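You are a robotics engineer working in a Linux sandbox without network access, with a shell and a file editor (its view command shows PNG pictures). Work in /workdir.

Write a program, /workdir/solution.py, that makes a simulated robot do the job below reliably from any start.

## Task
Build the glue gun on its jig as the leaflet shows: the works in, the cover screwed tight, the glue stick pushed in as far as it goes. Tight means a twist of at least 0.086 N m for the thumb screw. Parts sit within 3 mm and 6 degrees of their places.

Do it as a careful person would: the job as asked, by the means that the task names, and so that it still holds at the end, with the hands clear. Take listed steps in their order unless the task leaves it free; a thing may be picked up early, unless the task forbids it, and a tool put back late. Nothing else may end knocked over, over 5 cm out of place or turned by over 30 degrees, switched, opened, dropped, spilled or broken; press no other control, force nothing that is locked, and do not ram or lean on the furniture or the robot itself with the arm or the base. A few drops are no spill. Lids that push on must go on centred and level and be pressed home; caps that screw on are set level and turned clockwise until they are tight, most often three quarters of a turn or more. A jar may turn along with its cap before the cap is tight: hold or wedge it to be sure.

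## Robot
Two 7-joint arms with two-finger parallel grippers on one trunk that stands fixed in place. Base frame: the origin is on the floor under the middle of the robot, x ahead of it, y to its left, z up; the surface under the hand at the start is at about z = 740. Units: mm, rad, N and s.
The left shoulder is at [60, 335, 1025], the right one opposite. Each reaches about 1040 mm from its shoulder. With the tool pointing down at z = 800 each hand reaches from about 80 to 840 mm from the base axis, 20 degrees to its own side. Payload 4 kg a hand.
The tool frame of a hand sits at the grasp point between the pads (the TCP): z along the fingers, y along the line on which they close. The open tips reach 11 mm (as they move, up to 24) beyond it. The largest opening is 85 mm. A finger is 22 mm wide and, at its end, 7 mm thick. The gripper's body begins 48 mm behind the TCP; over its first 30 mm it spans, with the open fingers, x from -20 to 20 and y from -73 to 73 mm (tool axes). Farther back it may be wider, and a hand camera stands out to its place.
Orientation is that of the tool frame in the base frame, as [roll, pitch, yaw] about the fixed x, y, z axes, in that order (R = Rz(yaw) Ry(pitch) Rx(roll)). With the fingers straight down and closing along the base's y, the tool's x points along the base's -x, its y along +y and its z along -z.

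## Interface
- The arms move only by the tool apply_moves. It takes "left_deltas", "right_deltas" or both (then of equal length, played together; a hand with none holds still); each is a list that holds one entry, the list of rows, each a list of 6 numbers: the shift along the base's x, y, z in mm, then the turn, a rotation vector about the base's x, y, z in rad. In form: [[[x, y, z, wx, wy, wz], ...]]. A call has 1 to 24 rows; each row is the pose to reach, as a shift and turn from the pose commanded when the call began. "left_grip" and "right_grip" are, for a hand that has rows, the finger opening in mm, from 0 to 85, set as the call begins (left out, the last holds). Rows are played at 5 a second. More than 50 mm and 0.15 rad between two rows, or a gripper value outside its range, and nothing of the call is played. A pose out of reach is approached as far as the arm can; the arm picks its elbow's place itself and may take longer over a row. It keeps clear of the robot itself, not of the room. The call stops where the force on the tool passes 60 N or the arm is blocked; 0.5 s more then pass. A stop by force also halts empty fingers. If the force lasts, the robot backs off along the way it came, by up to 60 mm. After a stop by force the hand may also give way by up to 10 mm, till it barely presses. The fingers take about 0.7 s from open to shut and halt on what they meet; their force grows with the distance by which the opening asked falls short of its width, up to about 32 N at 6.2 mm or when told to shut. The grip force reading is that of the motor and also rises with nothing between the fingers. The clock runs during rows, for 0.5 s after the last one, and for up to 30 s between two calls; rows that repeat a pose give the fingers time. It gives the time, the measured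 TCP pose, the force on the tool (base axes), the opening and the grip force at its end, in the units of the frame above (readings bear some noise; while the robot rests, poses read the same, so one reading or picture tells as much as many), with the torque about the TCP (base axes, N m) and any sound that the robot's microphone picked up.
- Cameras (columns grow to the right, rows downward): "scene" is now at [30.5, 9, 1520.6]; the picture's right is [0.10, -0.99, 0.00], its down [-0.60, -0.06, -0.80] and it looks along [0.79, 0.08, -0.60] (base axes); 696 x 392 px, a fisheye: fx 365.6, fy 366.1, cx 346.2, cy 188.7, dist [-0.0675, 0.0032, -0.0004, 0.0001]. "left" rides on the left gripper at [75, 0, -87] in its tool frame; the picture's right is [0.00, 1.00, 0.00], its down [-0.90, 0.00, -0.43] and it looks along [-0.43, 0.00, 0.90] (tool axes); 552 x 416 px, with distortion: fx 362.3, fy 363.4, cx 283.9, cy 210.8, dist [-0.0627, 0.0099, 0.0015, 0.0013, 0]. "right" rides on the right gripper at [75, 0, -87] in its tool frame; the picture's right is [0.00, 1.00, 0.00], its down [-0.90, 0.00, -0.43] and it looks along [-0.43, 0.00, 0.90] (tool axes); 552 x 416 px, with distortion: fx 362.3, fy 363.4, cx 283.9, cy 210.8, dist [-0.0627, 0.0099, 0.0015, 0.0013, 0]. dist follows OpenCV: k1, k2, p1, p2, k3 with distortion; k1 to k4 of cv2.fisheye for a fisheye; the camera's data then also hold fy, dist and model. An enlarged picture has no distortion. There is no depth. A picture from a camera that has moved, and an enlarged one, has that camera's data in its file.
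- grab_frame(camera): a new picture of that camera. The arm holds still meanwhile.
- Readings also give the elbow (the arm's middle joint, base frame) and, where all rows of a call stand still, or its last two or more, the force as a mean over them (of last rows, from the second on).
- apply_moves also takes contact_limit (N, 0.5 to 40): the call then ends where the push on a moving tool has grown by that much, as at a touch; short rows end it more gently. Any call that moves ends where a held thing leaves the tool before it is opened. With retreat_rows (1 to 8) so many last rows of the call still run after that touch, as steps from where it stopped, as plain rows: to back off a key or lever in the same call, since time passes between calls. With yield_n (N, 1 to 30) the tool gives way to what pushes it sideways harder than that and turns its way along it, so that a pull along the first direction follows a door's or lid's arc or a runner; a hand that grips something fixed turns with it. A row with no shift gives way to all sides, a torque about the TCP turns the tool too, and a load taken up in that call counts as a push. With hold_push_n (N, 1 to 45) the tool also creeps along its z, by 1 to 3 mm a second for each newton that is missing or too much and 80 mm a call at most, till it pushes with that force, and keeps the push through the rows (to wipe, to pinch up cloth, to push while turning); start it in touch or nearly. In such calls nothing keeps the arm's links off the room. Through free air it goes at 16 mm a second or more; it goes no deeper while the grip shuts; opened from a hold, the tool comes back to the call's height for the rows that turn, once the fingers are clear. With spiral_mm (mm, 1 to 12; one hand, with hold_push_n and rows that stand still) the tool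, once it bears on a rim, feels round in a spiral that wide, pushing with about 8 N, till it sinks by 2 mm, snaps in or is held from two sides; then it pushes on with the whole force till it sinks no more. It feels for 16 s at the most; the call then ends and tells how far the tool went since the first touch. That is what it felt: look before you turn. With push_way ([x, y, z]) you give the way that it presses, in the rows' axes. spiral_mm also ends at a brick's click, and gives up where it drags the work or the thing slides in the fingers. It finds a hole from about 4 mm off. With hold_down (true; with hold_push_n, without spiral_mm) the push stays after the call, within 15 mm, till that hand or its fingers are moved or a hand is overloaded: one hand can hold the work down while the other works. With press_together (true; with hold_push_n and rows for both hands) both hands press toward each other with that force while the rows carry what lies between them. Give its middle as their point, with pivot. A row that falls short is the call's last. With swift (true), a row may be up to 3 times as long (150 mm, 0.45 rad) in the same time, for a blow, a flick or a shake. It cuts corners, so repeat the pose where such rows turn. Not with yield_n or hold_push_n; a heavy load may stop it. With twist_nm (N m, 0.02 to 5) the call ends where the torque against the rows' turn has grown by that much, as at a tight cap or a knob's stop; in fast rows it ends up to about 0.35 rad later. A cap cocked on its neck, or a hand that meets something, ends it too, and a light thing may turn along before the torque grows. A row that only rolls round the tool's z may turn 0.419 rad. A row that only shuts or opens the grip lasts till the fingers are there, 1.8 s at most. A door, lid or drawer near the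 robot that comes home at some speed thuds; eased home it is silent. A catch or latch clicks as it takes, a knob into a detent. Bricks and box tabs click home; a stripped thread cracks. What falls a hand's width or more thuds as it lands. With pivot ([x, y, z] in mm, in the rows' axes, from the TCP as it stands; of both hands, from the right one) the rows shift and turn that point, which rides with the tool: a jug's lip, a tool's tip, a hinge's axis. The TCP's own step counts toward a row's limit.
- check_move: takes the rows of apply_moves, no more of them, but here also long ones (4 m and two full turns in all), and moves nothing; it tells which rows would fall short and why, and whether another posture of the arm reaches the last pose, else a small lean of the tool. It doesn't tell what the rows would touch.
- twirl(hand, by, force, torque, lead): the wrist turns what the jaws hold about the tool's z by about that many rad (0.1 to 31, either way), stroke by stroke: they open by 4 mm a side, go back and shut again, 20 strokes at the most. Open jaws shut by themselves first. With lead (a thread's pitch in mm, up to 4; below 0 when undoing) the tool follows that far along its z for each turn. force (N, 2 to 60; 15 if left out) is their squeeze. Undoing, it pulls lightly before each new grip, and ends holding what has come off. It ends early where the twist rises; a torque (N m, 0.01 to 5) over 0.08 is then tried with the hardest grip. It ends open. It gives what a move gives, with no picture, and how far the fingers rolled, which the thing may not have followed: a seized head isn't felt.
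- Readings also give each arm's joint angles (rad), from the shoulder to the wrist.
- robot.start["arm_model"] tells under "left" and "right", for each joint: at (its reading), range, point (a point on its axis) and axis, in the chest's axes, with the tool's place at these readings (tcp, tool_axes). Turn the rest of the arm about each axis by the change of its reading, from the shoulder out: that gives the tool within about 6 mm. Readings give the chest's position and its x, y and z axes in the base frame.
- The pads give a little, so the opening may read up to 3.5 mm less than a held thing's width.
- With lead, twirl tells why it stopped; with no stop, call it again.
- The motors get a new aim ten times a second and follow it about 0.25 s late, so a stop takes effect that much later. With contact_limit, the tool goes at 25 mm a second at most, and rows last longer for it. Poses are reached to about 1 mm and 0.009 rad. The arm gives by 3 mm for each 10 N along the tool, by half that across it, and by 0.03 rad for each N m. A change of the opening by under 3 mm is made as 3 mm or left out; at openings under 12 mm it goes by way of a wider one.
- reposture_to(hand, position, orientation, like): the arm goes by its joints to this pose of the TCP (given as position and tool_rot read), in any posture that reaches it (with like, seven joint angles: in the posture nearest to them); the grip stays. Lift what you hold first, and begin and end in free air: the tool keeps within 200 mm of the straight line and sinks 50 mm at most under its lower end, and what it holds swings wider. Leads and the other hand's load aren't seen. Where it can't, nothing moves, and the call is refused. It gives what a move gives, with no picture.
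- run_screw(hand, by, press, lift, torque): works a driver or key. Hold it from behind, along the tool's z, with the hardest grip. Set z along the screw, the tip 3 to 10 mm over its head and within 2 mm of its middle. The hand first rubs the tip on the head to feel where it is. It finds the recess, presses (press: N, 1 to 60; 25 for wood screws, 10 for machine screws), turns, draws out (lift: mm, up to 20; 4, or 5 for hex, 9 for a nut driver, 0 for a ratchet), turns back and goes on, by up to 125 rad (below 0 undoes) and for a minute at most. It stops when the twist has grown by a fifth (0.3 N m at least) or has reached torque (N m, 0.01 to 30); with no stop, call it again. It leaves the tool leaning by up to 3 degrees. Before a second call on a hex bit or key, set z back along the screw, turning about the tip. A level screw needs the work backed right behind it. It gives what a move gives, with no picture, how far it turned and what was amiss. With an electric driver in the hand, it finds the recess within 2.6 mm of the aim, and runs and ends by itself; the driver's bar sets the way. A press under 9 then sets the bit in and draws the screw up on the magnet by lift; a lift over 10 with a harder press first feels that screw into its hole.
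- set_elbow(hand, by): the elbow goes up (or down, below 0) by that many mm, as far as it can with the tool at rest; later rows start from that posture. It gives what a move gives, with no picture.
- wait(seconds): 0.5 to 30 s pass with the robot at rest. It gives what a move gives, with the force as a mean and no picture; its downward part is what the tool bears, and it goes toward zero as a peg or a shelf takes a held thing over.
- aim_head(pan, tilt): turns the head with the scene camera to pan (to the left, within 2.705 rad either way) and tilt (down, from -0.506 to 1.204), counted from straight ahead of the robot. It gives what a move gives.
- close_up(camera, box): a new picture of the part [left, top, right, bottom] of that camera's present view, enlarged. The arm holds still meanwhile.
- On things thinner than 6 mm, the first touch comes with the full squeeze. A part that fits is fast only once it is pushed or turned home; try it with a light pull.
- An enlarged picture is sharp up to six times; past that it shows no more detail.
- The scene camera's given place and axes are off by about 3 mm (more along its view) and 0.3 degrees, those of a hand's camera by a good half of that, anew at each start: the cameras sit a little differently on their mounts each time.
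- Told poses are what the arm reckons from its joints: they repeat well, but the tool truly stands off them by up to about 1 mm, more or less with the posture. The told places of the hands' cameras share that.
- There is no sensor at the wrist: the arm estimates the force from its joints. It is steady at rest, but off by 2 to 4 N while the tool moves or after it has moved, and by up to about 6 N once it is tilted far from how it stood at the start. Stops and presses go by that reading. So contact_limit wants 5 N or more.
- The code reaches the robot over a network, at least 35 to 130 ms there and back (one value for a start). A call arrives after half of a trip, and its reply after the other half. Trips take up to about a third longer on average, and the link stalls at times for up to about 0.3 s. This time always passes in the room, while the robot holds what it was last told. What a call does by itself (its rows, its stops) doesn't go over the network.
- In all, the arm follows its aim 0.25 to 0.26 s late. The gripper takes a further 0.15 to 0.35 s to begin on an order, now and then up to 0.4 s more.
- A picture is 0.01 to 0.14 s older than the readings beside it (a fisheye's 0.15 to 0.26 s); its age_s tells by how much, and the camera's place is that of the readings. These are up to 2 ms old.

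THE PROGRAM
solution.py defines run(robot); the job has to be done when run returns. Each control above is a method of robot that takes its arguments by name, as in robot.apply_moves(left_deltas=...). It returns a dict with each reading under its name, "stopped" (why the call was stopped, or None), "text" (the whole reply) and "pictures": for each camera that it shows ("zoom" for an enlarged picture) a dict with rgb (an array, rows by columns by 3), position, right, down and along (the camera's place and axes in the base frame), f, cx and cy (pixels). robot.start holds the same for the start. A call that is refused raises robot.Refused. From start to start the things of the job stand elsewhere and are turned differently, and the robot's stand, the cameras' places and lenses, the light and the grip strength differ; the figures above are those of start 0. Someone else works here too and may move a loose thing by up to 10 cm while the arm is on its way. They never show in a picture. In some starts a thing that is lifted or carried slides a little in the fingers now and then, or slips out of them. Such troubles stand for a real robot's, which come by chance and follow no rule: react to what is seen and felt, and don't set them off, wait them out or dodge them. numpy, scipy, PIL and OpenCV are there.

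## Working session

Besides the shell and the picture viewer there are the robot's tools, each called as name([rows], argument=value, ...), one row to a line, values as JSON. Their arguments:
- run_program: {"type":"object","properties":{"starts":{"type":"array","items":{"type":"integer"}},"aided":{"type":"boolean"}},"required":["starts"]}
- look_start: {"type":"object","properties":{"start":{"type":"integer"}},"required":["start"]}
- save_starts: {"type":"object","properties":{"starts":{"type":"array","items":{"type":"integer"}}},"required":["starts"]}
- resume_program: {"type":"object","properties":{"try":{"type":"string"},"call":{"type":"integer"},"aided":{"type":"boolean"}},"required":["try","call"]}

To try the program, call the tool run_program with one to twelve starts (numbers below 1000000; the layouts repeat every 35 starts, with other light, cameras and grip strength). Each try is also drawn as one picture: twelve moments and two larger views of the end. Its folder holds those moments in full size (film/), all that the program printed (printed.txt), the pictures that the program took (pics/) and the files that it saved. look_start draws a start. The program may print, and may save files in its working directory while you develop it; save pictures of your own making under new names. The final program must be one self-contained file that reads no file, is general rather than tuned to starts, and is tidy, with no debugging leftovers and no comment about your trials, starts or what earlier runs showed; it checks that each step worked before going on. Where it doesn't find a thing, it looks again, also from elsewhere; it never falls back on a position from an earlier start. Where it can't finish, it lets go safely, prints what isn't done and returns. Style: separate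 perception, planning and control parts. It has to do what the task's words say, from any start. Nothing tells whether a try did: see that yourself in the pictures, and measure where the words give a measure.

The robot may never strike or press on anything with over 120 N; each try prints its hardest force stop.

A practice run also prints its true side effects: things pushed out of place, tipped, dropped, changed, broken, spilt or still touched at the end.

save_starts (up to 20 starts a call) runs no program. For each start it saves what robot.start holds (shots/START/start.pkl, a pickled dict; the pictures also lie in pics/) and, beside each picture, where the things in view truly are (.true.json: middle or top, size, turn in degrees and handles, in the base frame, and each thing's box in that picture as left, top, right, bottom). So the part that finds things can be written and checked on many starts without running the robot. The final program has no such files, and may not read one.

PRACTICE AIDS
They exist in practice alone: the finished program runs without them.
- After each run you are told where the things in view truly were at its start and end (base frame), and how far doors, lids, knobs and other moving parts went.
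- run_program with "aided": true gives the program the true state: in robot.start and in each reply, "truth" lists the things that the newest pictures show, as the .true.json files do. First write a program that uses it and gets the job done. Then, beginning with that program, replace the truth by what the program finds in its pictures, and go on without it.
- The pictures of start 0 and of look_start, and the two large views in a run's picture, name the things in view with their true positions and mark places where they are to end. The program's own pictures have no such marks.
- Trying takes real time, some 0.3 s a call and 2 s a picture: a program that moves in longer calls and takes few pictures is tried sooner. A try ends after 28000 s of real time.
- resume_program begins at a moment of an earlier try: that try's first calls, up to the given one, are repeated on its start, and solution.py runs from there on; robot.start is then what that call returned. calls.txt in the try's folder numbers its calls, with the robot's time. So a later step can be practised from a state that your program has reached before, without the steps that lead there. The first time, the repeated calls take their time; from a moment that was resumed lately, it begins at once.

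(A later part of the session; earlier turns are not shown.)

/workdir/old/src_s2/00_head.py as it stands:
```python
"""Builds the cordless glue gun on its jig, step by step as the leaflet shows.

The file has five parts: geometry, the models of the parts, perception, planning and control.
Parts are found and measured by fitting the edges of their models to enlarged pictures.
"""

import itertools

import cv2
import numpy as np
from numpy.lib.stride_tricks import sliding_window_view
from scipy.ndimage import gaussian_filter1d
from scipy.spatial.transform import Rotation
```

```bash
cd /workdir && ls && wc -l src/*.py dev/dbg.py
```

```text
__pycache__
data
dev
old
pics
runs
shots
solution.py
src
start0
tmp
   17 src/00_head.py
  251 src/10_geometry.py
  256 src/20_models.py
  138 src/30_vision.py
  192 src/35_match.py
  282 src/40_survey.py
  328 src/50_planning.py
  134 src/60_control.py
  374 src/70_job.py
   89 dev/dbg.py
 2061 total
```

```bash
cd /workdir && cat src/00_head.py src/10_geometry.py src/20_models.py
```

```text
"""Builds the cordless glue gun on its jig, step by step as the leaflet shows.

The file has these parts: geometry, the models of the things, perception, planning, control
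and the job. Things are found and measured by fitting the edges of their models to pictures.
"""

import itertools
from collections import namedtuple
from functools import cached_property, lru_cache, partial

import cv2
import numpy as np
from numpy.lib.stride_tricks import sliding_window_view
from scipy.ndimage import gaussian_filter, gaussian_filter1d, maximum_filter
from scipy.spatial import ConvexHull
from scipy.spatial.transform import Rotation

# ======================================================================================
# Geometry: poses are 4x4 matrices, lengths are in mm
# ======================================================================================

X, Y, Z = np.eye(3)


def unit(v):
    v = np.asarray(v, float)
    return v / (np.linalg.norm(v, axis=-1, keepdims=True) + 1e-12)


def rot(vector):
    return cv2.Rodrigues(np.asarray(vector, float))[0]


def rot_vector(R):
    return Rotation.from_matrix(R).as_rotvec()


def pose(R=None, p=(0, 0, 0)):
    T = np.eye(4)
    if R is not None:
        T[:3, :3] = R
    T[:3, 3] = p
    return T


def shift(x=0.0, y=0.0, z=0.0):
    return pose(None, (x, y, z))


def turn(axis, degrees):
    return pose(rot(np.asarray(axis, float) * np.radians(degrees)))


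def inverse(T):
    return pose(T[:3, :3].T, -T[:3, :3].T @ T[:3, 3])


def apply(T, points):
    return np.asarray(points, float) @ T[:3, :3].T + T[:3, 3]


def apply_all(poses, points):
    return points @ poses[:, :3, :3].transpose(0, 2, 1) + poses[:, None, :3, 3]


def moved(T, vector):
    """T shifted along the axes of its parent frame."""
    return shift(*vector) @ T


def nudged(T, step):
    """T shifted by step[:3] and turned by step[3:] about its own origin, in parent axes."""
    return pose(rot(step[3:]) @ T[:3, :3], T[:3, 3] + step[:3])


def difference(A, B):
    """The step that nudges B to A."""
    return np.r_[A[:3, 3] - B[:3, 3], rot_vector(A[:3, :3] @ B[:3, :3].T)]


def gap(A, B):
    """Distance (mm) and angle (degrees) between two poses."""
    d = difference(A, B)
    return np.linalg.norm(d[:3]), np.degrees(np.linalg.norm(d[3:]))


def tipped(start, end):
    """The smallest turn that takes one direction to another."""
    axis = np.cross(start, end)
    angle = np.arctan2(np.linalg.norm(axis), np.dot(start, end))
    return pose(rot(angle * (unit(axis) if np.linalg.norm(axis) > 1e-9 else across(start))))


def across(axis):
    return unit(np.cross(axis, X if abs(axis[0]) < 0.9 else Y))


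def levelled(T):
    return nudged(T, np.r_[0, 0, 0, rot_vector(tipped(T[:3, 2], Z)[:3, :3])])


def wrapped(degrees, middle=0.0):
    return middle + (degrees - middle + 180) % 360 - 180


class Solid:
    """A convex body spanned by two rings of corners and grown by a rounding radius."""

    def __init__(self, low, high, radius, colour):
        n = len(low)
        i, j = np.arange(n), (np.arange(n) + 1) % n
        self.corners = np.vstack([low, high])
        self.radius, self.colour = radius, colour
        self.centre = self.corners.mean(0)
        self.reach = np.linalg.norm(self.corners - self.centre, axis=1).max() + radius
        cap = np.cross(low - low.mean(0), low[j] - low.mean(0)).sum(0)
        normals = unit(np.vstack([np.cross(low[j] - low, high - low), cap, cap]))
        anchors = np.vstack([low, low[0], high[0]])
        self.normals = normals * np.sign(((anchors - self.centre) * normals).sum(1))[:, None]
        self.offsets = (anchors * self.normals).sum(1) + radius
        self.edges = np.vstack([np.c_[i, j], np.c_[i + n, j + n], np.c_[j, j + n]])
        self.faces = np.vstack([np.c_[i, i * 0 + n], np.c_[i, i * 0 + n + 1], np.c_[i, j]])

    def distance(self, points):
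        """Signed distance, underestimated off edges and corners."""
        return (points @ self.normals.T - self.offsets).max(-1)

    def hides(self, points, eye, margin):
        """Whether the body, grown by margin, lies between each point and the eye."""
        above = points @ self.normals.T - self.offsets - margin
        rate = (eye - points) @ self.normals.T
        at = -above / np.where(np.abs(rate) < 1e-9, 1e-9, rate)
        enter = np.where(rate <= -1e-9, at, 0).max(1)
        return enter < np.where(rate > -1e-9, at, 1).min(1)


def prism(outline, z0, z1, colour, radius=0.0, frame=np.eye(4)):
    """A convex outline (counter-clockwise) drawn out from z0 to z1."""
    outline = np.asarray(outline, float)
    along = unit(np.roll(outline, -1, 0) - outline)
    inward = np.c_[-along[:, 1], along[:, 0]]
    before = np.roll(inward, 1, 0)
    core = outline + radius * (inward + before) / (1 + (inward * before).sum(1))[:, None]
    rings = [apply(frame, np.c_[core, np.full(len(core), z)]) for z in (z0 + radius, z1 - radius)]
    return Solid(*rings, radius, colour)


def box(xs, ys, zs, colour, radius=0.0, frame=np.eye(4)):
    outline = [(xs[0], ys[0]), (xs[1], ys[0]), (xs[1], ys[1]), (xs[0], ys[1])]
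    return prism(outline, *zs, colour, radius, frame)


def circle(centre, axis, diameter, sides=24):
    axis = unit(axis)
    u = across(axis)
    angle = np.arange(sides)[:, None] * 2 * np.pi / sides
    ring = np.cos(angle) * u + np.sin(angle) * np.cross(axis, u)
    return np.asarray(centre, float) + ring * diameter / (1 + np.cos(np.pi / sides))


def rod(start, end, diameter, colour, radius=0.0, end_diameter=None, sides=24):
    """A cylinder or a cone."""
    start, end = np.asarray(start, float), np.asarray(end, float)
    axis = unit(end - start)
    low = circle(start + axis * radius, axis, diameter - 2 * radius, sides)
    high = circle(end - axis * radius, axis, (end_diameter or diameter) - 2 * radius, sides)
    return Solid(low, high, radius, colour)


class Mark:
    """A closed line on a face: the rim of a hole or the border of a label."""

    def __init__(self, outline, normal):
        self.outline, self.normal = np.asarray(outline, float), unit(normal)


def hole(centre, normal, diameter):
    return Mark(circle(centre, normal, diameter), normal)


class Shape:
    """Solids and marks, with the points on their edges that a picture can show."""

    def __init__(self, solids, marks=(), spacing=1.5):
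        self.solids, self.marks = list(solids), list(marks)
        rows = []
        for k, s in enumerate(self.solids):
            count = len(s.edges)
            rows.append(np.c_[s.corners[s.edges[:, 0]], s.corners[s.edges[:, 1]],
                              s.normals[s.faces[:, 0]], s.normals[s.faces[:, 1]],
                              np.full(count, s.radius), np.full(count, k)])
        for m in self.marks:
            count = len(m.outline)
            rows.append(np.c_[m.outline, np.roll(m.outline, -1, 0), np.tile(m.normal, (count, 2)),
                              np.zeros(count), np.full(count, -1)])
        rows = np.vstack(rows)
        self.start, self.span = rows[:, :3], rows[:, 3:6] - rows[:, :3]
        self.left, self.right = rows[:, 6:9], rows[:, 9:12]
        self.radius, self.owner = rows[:, 12], rows[:, 13].astype(int)
        self.sharp = ((self.left * self.right).sum(1) < 0.85) | (self.owner < 0)
        counts = np.maximum(1, np.round(np.linalg.norm(self.span, axis=1) / spacing)).astype(int)
        self.lengths = np.linalg.norm(self.span, axis=1) / counts
        self.edge = np.repeat(np.arange(len(rows)), counts)
        self.fraction = np.concatenate([(np.arange(c) + 0.5) / c for c in counts])
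        self.corners = np.vstack([s.corners for s in self.solids])
        self.radii = np.concatenate([np.full(len(s.corners), s.radius) for s in self.solids])
        self._drop_seams()
        self.centre = (self.points.min(0) + self.points.max(0)) / 2
        self.reach = np.linalg.norm(self.points - self.centre, axis=1).max()

    def _drop_seams(self):
        """Leave out the edges that lie in or on another solid of the same colour."""
        edge = self.edge
        points = (self.start[edge] + self.span[edge] * self.fraction[:, None]
                  + unit(self.left[edge] + self.right[edge]) * self.radius[edge, None])
        colours = np.array([s.colour for s in self.solids] + [""])[self.owner[edge]]
        buried = np.zeros(len(edge), bool)
        for k, s in enumerate(self.solids):
            buried |= (self.owner[edge] != k) & (colours == s.colour) & (s.distance(points) < 0.05)
        self.edge, self.fraction = edge[~buried], self.fraction[~buried]
        self.points = points[~buried]

    @cached_property
    def areas(self):
        """The mean area that each of the colours takes up in a picture."""
        return {colour: ConvexHull(np.vstack([s.corners for s in self.solids if s.colour == colour])).area / 4
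                for colour in {s.colour for s in self.solids}}

    def bottom(self, T):
        return (apply(T, self.corners)[:, 2] - self.radii).min()

    def base(self, T):
        """The lowest height of the main body, which comes first among the solids."""
        return apply(T, self.solids[0].corners)[:, 2].min() - self.solids[0].radius

    def hides(self, points, eye, margin=0.0, owner=None):
        hidden = np.zeros(len(points), bool)
        rays = unit(points - eye)
        for k, s in enumerate(self.solids):
            offset = s.centre - eye
            near = offset @ offset - (rays @ offset) ** 2 < (s.reach + max(margin, 0)) ** 2
            near &= ~hidden if owner is None else ~hidden & (owner != k)
            if near.any():
                hidden[near] = s.hides(points[near], eye, margin)
        return hidden

    def edge_points(self, eye, edge, fraction):
        """Points on the rounded edges as seen from the eye, their outward sides and kinds."""
        core = self.start[edge] + self.span[edge] * fraction[:, None]
        left, right, ray = self.left[edge], self.right[edge], unit(eye - core)
        facing_left, facing_right = (left * ray).sum(1), (right * ray).sum(1)
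        outline = (facing_left > 0) != (facing_right > 0)
        crease = (np.minimum(facing_left, facing_right) > 0.12) & self.sharp[edge]
        middle, side = unit(left + right), unit(np.cross(self.span[edge], ray))
        side *= np.where((side * middle).sum(1) < 0, -1, 1)[:, None]
        points = core + self.radius[edge, None] * np.where(outline[:, None], side, middle)
        return points, side, outline, crease

    def contour(self, eye, keep=None):
        """Indices, points, outward sides and outline flags of the edge points in sight."""
        points, side, outline, crease = self.edge_points(eye, self.edge, self.fraction)
        index = np.flatnonzero((outline | crease) & (True if keep is None else keep(points)))
        owner = self.owner[self.edge[index]]
        lifted = points[index] + 0.15 * unit(eye - points[index])
        index = index[~self.hides(lifted, eye, 0.02, owner)]
        return index, points[index], side[index], outline[index]


# ======================================================================================
# Models. The gun's frame: x to the rear, y away from the handle, z up from the jig
# ======================================================================================

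TABLE, JIG_TOP, BOARD_TOP, RACK_TOP = 740.0, 752.0, 748.0, 16.0
FLOOR, WALL_TOP, BOSS_TOP, COVER_TOP, BORE = 4.9, 14.8, 25.5, 29.6, 14.9
OUTLINE = np.array([(-84, -14), (-58, -22), (-36, -22), (-20, -42), (22, -42), (42, -150),
                    (48, -156), (80, -150), (83, -143), (64, -36), (72, -20), (72, 14), (64, 22),
                    (-58, 22), (-84, 14)], float)
PIECES = ([0, 1, 2, 13, 14], [13, 2, 9, 10, 11, 12], [2, 3, 4, 9], [4, 5, 6, 7, 8, 9])
BOSSES = ((-26, -21.5), (28, 13.5), (62.4, -141.6))
PIN = (-4, -31)
PEGS = ((-48.5, -27), (77, -13), (24, -85), (79, -91), (64.5, -158), (-47, 27), (41, 27))
JIG_MIDDLE, LEAFLET_LEAN = (-8, -62, 0), 29.0
RACK_HOLES = ((-75, -95), (-30, -95), (15, -95))
# x, y, turn, length, width, height of the side ribs, height of the end ribs
POCKETS = {"heater": (-60, 0, 0, 37, 21.2, 11.3, 7.1),
           "sleeve": (-27.5, 0, 0, 19, 19, 10.3, 10.3),
           "carriage": (4, 0, 0, 17, 23, 10.3, 10.3),
           "guide": (54, 0, 0, 23, 19, 10.3, 10.3),
           "pilot light": (23.5, -21, 0, 12, 12, 10.3, 10.3),
           "switch": (47, -24, 0, 19, 13, 10.3, 10.3),
           "cell": (50, -74, 10.5, 19, 66, 13.9, 13.9),
           "charging module": (58.8, -121.6, 10.5, 21, 11, 10.3, 10.3)}


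def block(length, width, height, colour, radius):
    return box((-length / 2, length / 2), (-width / 2, width / 2), (-height / 2, height / 2),
               colour, radius)


def label(x, y, length, width, degrees=0.0):
    corners = np.array([(-1, -1, 0), (1, -1, 0), (1, 1, 0), (-1, 1, 0)]) * (length, width, 0) / 2
    return Mark(apply(shift(x, y) @ turn(Z, degrees), corners), Z)


def housing_shape():
    solids = [prism(OUTLINE[piece], 0, 4.3, "yellow") for piece in PIECES]
    walls = [(OUTLINE[i], OUTLINE[(i + 1) % 15]) for i in range(15) if i not in (3, 10, 14)]
    walls += [(OUTLINE[10], (72, -5)), ((72, 5), OUTLINE[11]),
              (OUTLINE[14], (-84, 8)), ((-84, -8), OUTLINE[0])]
    for start, end in walls:
        dx, dy = np.subtract(end, start)
        frame = shift(*start) @ turn(Z, np.degrees(np.arctan2(dy, dx)))
        solids.append(box((0, np.hypot(dx, dy)), (0, 2.3), (3, WALL_TOP), "yellow", 0.45, frame))
    for x, y, degrees, length, width, sides, ends in POCKETS.values():
        frame, a, b = shift(x, y) @ turn(Z, degrees), length / 2, width / 2
        for xs, ys, top in (((-a, a), (b, b + 2), sides), ((-a, a), (-b - 2, -b), sides),
                            ((a, a + 2), (-b - 2, b + 2), ends),
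                            ((-a - 2, -a), (-b - 2, b + 2), ends)):
            solids.append(box(xs, ys, (3, top), "yellow", 0.45, frame))
    solids += [rod((x, y, 1), (x, y, BOSS_TOP), 9.2, "yellow") for x, y in BOSSES]
    solids += [rod((*PIN, 1), (*PIN, 23.9), 5.1, "yellow"),
               rod((*PIN, 23.9), (*PIN, 24.7), 5.1, "yellow", end_diameter=3.6)]
    return Shape(solids, [hole((x, y, BOSS_TOP), Z, 4.2) for x, y in BOSSES], 2.0)


def jig_shape():
    return Shape([box((-123, 107), (-172, 48), (-12, 0), "slate")]
                 + [rod((x, y, 0), (x, y, 8), 10, "steel", sides=12) for x, y in PEGS], (), 6.0)


def cover_shape():
    marks = [hole((x, y, 0), Z, 5.3) for x, y in BOSSES]
    marks += [hole((23.5, -21, 0), Z, 8.7), label(47, -24, 10.8, 10.8), label(-10, 4, 40, 13),
              label(52.5, -87.1, 24, 66, 10.5)]
    marks += [label(-70 + 6 * i, 0, 2, 16, -15) for i in range(5)]
    return Shape([prism(OUTLINE[piece], WALL_TOP - COVER_TOP, 0, "yellow") for piece in PIECES],
                 marks, 2.0)


def left_board_shape():
    return Shape([box((-80, 80), (-110, 110), (-8, 0), "wood", 0.5),
                  rod((45, -30.5, -1), (45, -30.5, 6), 4.6, "wood", sides=8),
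                  *(box((x - 2, x + 2), (-80, -30), (-1, 8), "wood") for x in (-11.5, 11.5))],
                 (), 3.0)


def right_board_shape():
    solids = [box((-100, 100), (-125, 125), (-8, 0), "wood", 0.5),
              box((-92, 32), (-108, -82), (-1, RACK_TOP), "wood", 0.3)]
    for x in (-45, 45):
        solids.append(box((x - 5, x + 5), (100, 122), (-1, 12), "wood", 0.3))
        solids += [box((x - 5, x + 5), (y - 2.2, y + 2.2), (0, 16), "wood", 0.3)
                   for y in (105.2, 116.8)]
    return Shape(solids, [hole((x, y, RACK_TOP), Z, 5.5) for x, y in RACK_HOLES], 2.0)


def leaflet_shape():
    return Shape([box((0, 3), (-210, 210), (1.5, 301), "white", 0, turn(Y, LEAFLET_LEAN))], (), 6.0)


def bored_block_shape(length, width, colour):
    return Shape([block(length, width, 20, colour, 1.5)],
                 [hole(X * s * length / 2, X * s, 12) for s in (1, -1)], 1.0)


def heater_shape():
    return Shape([block(36, 20, 20, "steel", 3), rod(-17 * X, -32 * X, 14, "black"),
                  rod(-32 * X, -40 * X, 14, "black", end_diameter=8.8),
                  rod(-40 * X, -51 * X, 8.4, "brass", end_diameter=2.4)], (), 1.2)


def pilot_shape():
    return Shape([block(11, 11, 19, "grey", 1), rod(8 * Z, 16 * Z, 5, "green", sides=16),
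                  rod(16 * Z, 17 * Z, 5, "green", end_diameter=3, sides=16)], (), 1.0)


def switch_shape():
    return Shape([block(18, 12, 14, "black", 1),
                  box((-3.5, 3.5), (-3.5, 3.5), (5, 21), "red", 0.7)], (), 1.0)


def trigger_shape():
    lever = ([(-3, 0), (4, -26.5), (17, -20), (4, -2)],
             [(4, -26.5), (-1.5, -44), (4, -50), (13.5, -46), (17, -20)])
    return Shape([rod(-9 * Z, 9 * Z, 13, "black")] + [prism(o, -7, 7, "black", 0.8) for o in lever],
                 [hole(9 * s * Z, s * Z, 5.8) for s in (1, -1)], 1.2)


def cell_shape():
    return Shape([rod(-32.5 * Y, 32.5 * Y, 18, "blue", 0.6)],
                 [hole(32.5 * s * Y, s * Y, 12) for s in (1, -1)], 1.5)


def screw_shape():
    return Shape([rod(-4.5 * Z, 4.5 * Z, 16, "brass", 1.2),
                  rod(-18.5 * Z, -4 * Z, 3.8, "brass", 0.8, sides=16)], (), 1.0)


# Two opposite faces: frame's y runs from one to the other; patch is their half size in x and z.
Grip = namedtuple("Grip", "frame width patch")


def block_grips(length, width, height, radius):
    a, b, c = np.array([length, width, height]) / 2 - radius
    return [Grip(np.eye(4), width, (a, c)), Grip(turn(Z, 90), length, (b, c)),
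            Grip(turn(X, 90), height, (a, b))]


def turns(axis, count):
    return [turn(axis, 360 * i / count) for i in range(count)]


def combined(first, second):
    return [A @ B for A in first for B in second]


class Kind:
    """A sort of thing.

    symmetries are the turns that leave it the same; rests are the directions in its frame
    that point up when it lies on a flat top; a round thing has an axis.
    """

    def __init__(self, name, shape, symmetries=(np.eye(4),), rests=(Z,), grips=(), axis=None):
        self.name, self.shape, self.grips, self.axis = name, shape, grips, axis
        self.symmetries = np.array(symmetries)
        self.rests = [tipped(unit(up), Z) for up in rests]

    def resting(self, T, height):
        """T raised or lowered until the part stands on a top at that height."""
        return moved(T, (height - self.shape.bottom(T)) * Z)

    def nearest(self, T, goal):
        """The pose that looks like T and is turned least from the goal."""
        poses = T @ self.symmetries
        T = poses[np.argmax((poses[:, :3, :3] * goal[:3, :3]).sum((1, 2)))]
        if self.axis is None:
            return T
        return T @ pose(rot(self.axis * (rot_vector(T[:3, :3].T @ goal[:3, :3]) @ self.axis)))

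    def rolled(self, T):
        """The pose that looks like T in which a round thing has a level direction across it."""
        if self.axis is None or abs(T[2, :3] @ self.axis) > 0.98:
            return T
        return T @ tipped(np.roll(self.axis, 1), unit(np.cross(T[2, :3], self.axis)))


def block_kind(name, shape, size, radius):
    return Kind(name, shape, combined(turns(X, 2), turns(Z, 2)), (Z, X, Y),
                block_grips(*size, radius))


def make_kinds():
    return {kind.name: kind for kind in (
        Kind("jig", jig_shape()), Kind("housing", housing_shape()), Kind("leaflet", leaflet_shape()),
        Kind("left board", left_board_shape()), Kind("right board", right_board_shape()),
        block_kind("sleeve", bored_block_shape(18, 18, "red"), (18, 18, 20), 1.5),
        Kind("heater", heater_shape(), turns(X, 4), [Z], block_grips(36, 20, 20, 3)[:1]),
        block_kind("guide", bored_block_shape(22, 18, "black"), (22, 18, 20), 1.5),
        block_kind("carriage", bored_block_shape(16, 22, "white"), (16, 22, 20), 1.5),
        Kind("pilot light", pilot_shape(), turns(Z, 4), (Z, X), block_grips(11, 11, 19, 1)[:1]),
        Kind("switch", switch_shape(), turns(Z, 2), (Z, X, Y),
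             block_grips(18, 12, 14, 1)[:2]
             + [Grip(shift(z=14) @ turn(Z, a), 7, (2.8, 6.3)) for a in (0, 90)]),
        Kind("trigger", trigger_shape(), [np.eye(4)], (Z, -Z, (0.993, 0.113, 0), (-0.9, -0.44, 0)),
             [Grip(turn(Z, -65), 13, (1.5, 9)), Grip(turn(X, 90), 18, (5, 5)),
              Grip(turn(Z, 6.5) @ shift(-0.8, -21.8), 56.6, (1.5, 7))]),
        block_kind("charging module", Shape([block(20, 10, 18, "green", 1)], (), 1.0),
                   (20, 10, 18), 1),
        Kind("cell", cell_shape(), combined(turns(Y, 24), turns(Z, 2)), (Z, Y),
             [Grip(turn(Z, 90), 18, (20, 1.5)), Grip(np.eye(4), 65, (6, 6))], Y),
        Kind("cover", cover_shape(), [np.eye(4)], [Z],
             [Grip(shift(45.5, -55, -7.4) @ turn(Z, 100.3), 42.5, (9, 7))]),
        Kind("screw", screw_shape(), turns(Z, 24), (Z, -Z, X),
             [Grip(np.eye(4), 16, (1.5, 3.4)), Grip(turn(X, 90), 9, (5.5, 5.5))], Z),
        Kind("stick", Shape([rod(-75 * X, 75 * X, 7, "white", 0.7)], (), 1.5),
             combined(turns(X, 24), turns(Z, 2)), [Z], [Grip(shift(64), 7, (10, 1))], X))}


KINDS = make_kinds()
FIXTURES = ("jig", "housing", "leaflet", "left board", "right board")
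FLOORS = (BOARD_TOP + RACK_TOP, BOARD_TOP + 12, JIG_TOP + FLOOR, JIG_TOP, BOARD_TOP, TABLE)
WORKS = ("sleeve", "heater", "guide", "carriage", "pilot light", "switch", "trigger",
         "charging module", "cell")


def seat_of(name):
    """Where one of the works belongs, in the gun's frame."""
    x, y, degrees = POCKETS[name][:3] if name in POCKETS else (*PIN, 0)
    return KINDS[name].resting(shift(x, y) @ turn(Z, degrees), FLOOR)


def tip_depth(width):
    """How far the finger tips reach beyond the TCP at an opening."""
    return np.sqrt(57.5 ** 2 - (width / 2 - 5.6) ** 2) - 32.55


def pad_shape(width):
    """The two finger pads in the tool's frame."""
    angle = np.linspace(0, np.pi / 2, 6)
    corner = np.c_[6 + 5 * np.cos(angle), 5 * np.sin(angle) - 5]
    outline = np.vstack([[(-11, -37.5), (11, -37.5)], corner, corner[::-1] * (-1, 1)])
    frame = shift(z=tip_depth(width)) @ turn(X, 90)
    return Shape([prism(outline, y, y + 6.58, "black", 0, frame)
                  for y in (width / 2, -width / 2 - 6.58)], (), 1.0)


def finger_boxes(width, opening):
    """Boxes (x, y and z ranges) that the fingers sweep between two openings, tips first."""
    tip = tip_depth(width)
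    return [((-side, side), sorted((s * width / 2, s * (opening / 2 + out))),
             (tip - back, tip - front))
            for side, out, front, back in ((11, 6.6, 0, 37.5), (7.5, 10.8, 5.5, 40),
                                           (7.5, 12.5, 12, 40), (14, 22, 33, 62), (20, 32, 43, 75))
            for s in (1, -1)]


@lru_cache(maxsize=None)
def finger_shape(width):
    return Shape([box(*sides, "black") for sides in finger_boxes(width, width)], (), 1000)


BODY_BOXES = [((-20, 20), (-73, 73), (-85, -48)), ((-45, 45), (-45, 45), (-150, -62)),
              ((45, 105), (-22, 22), (-125, -72)), ((-55, 55), (-55, 55), (-360, -150))]
```

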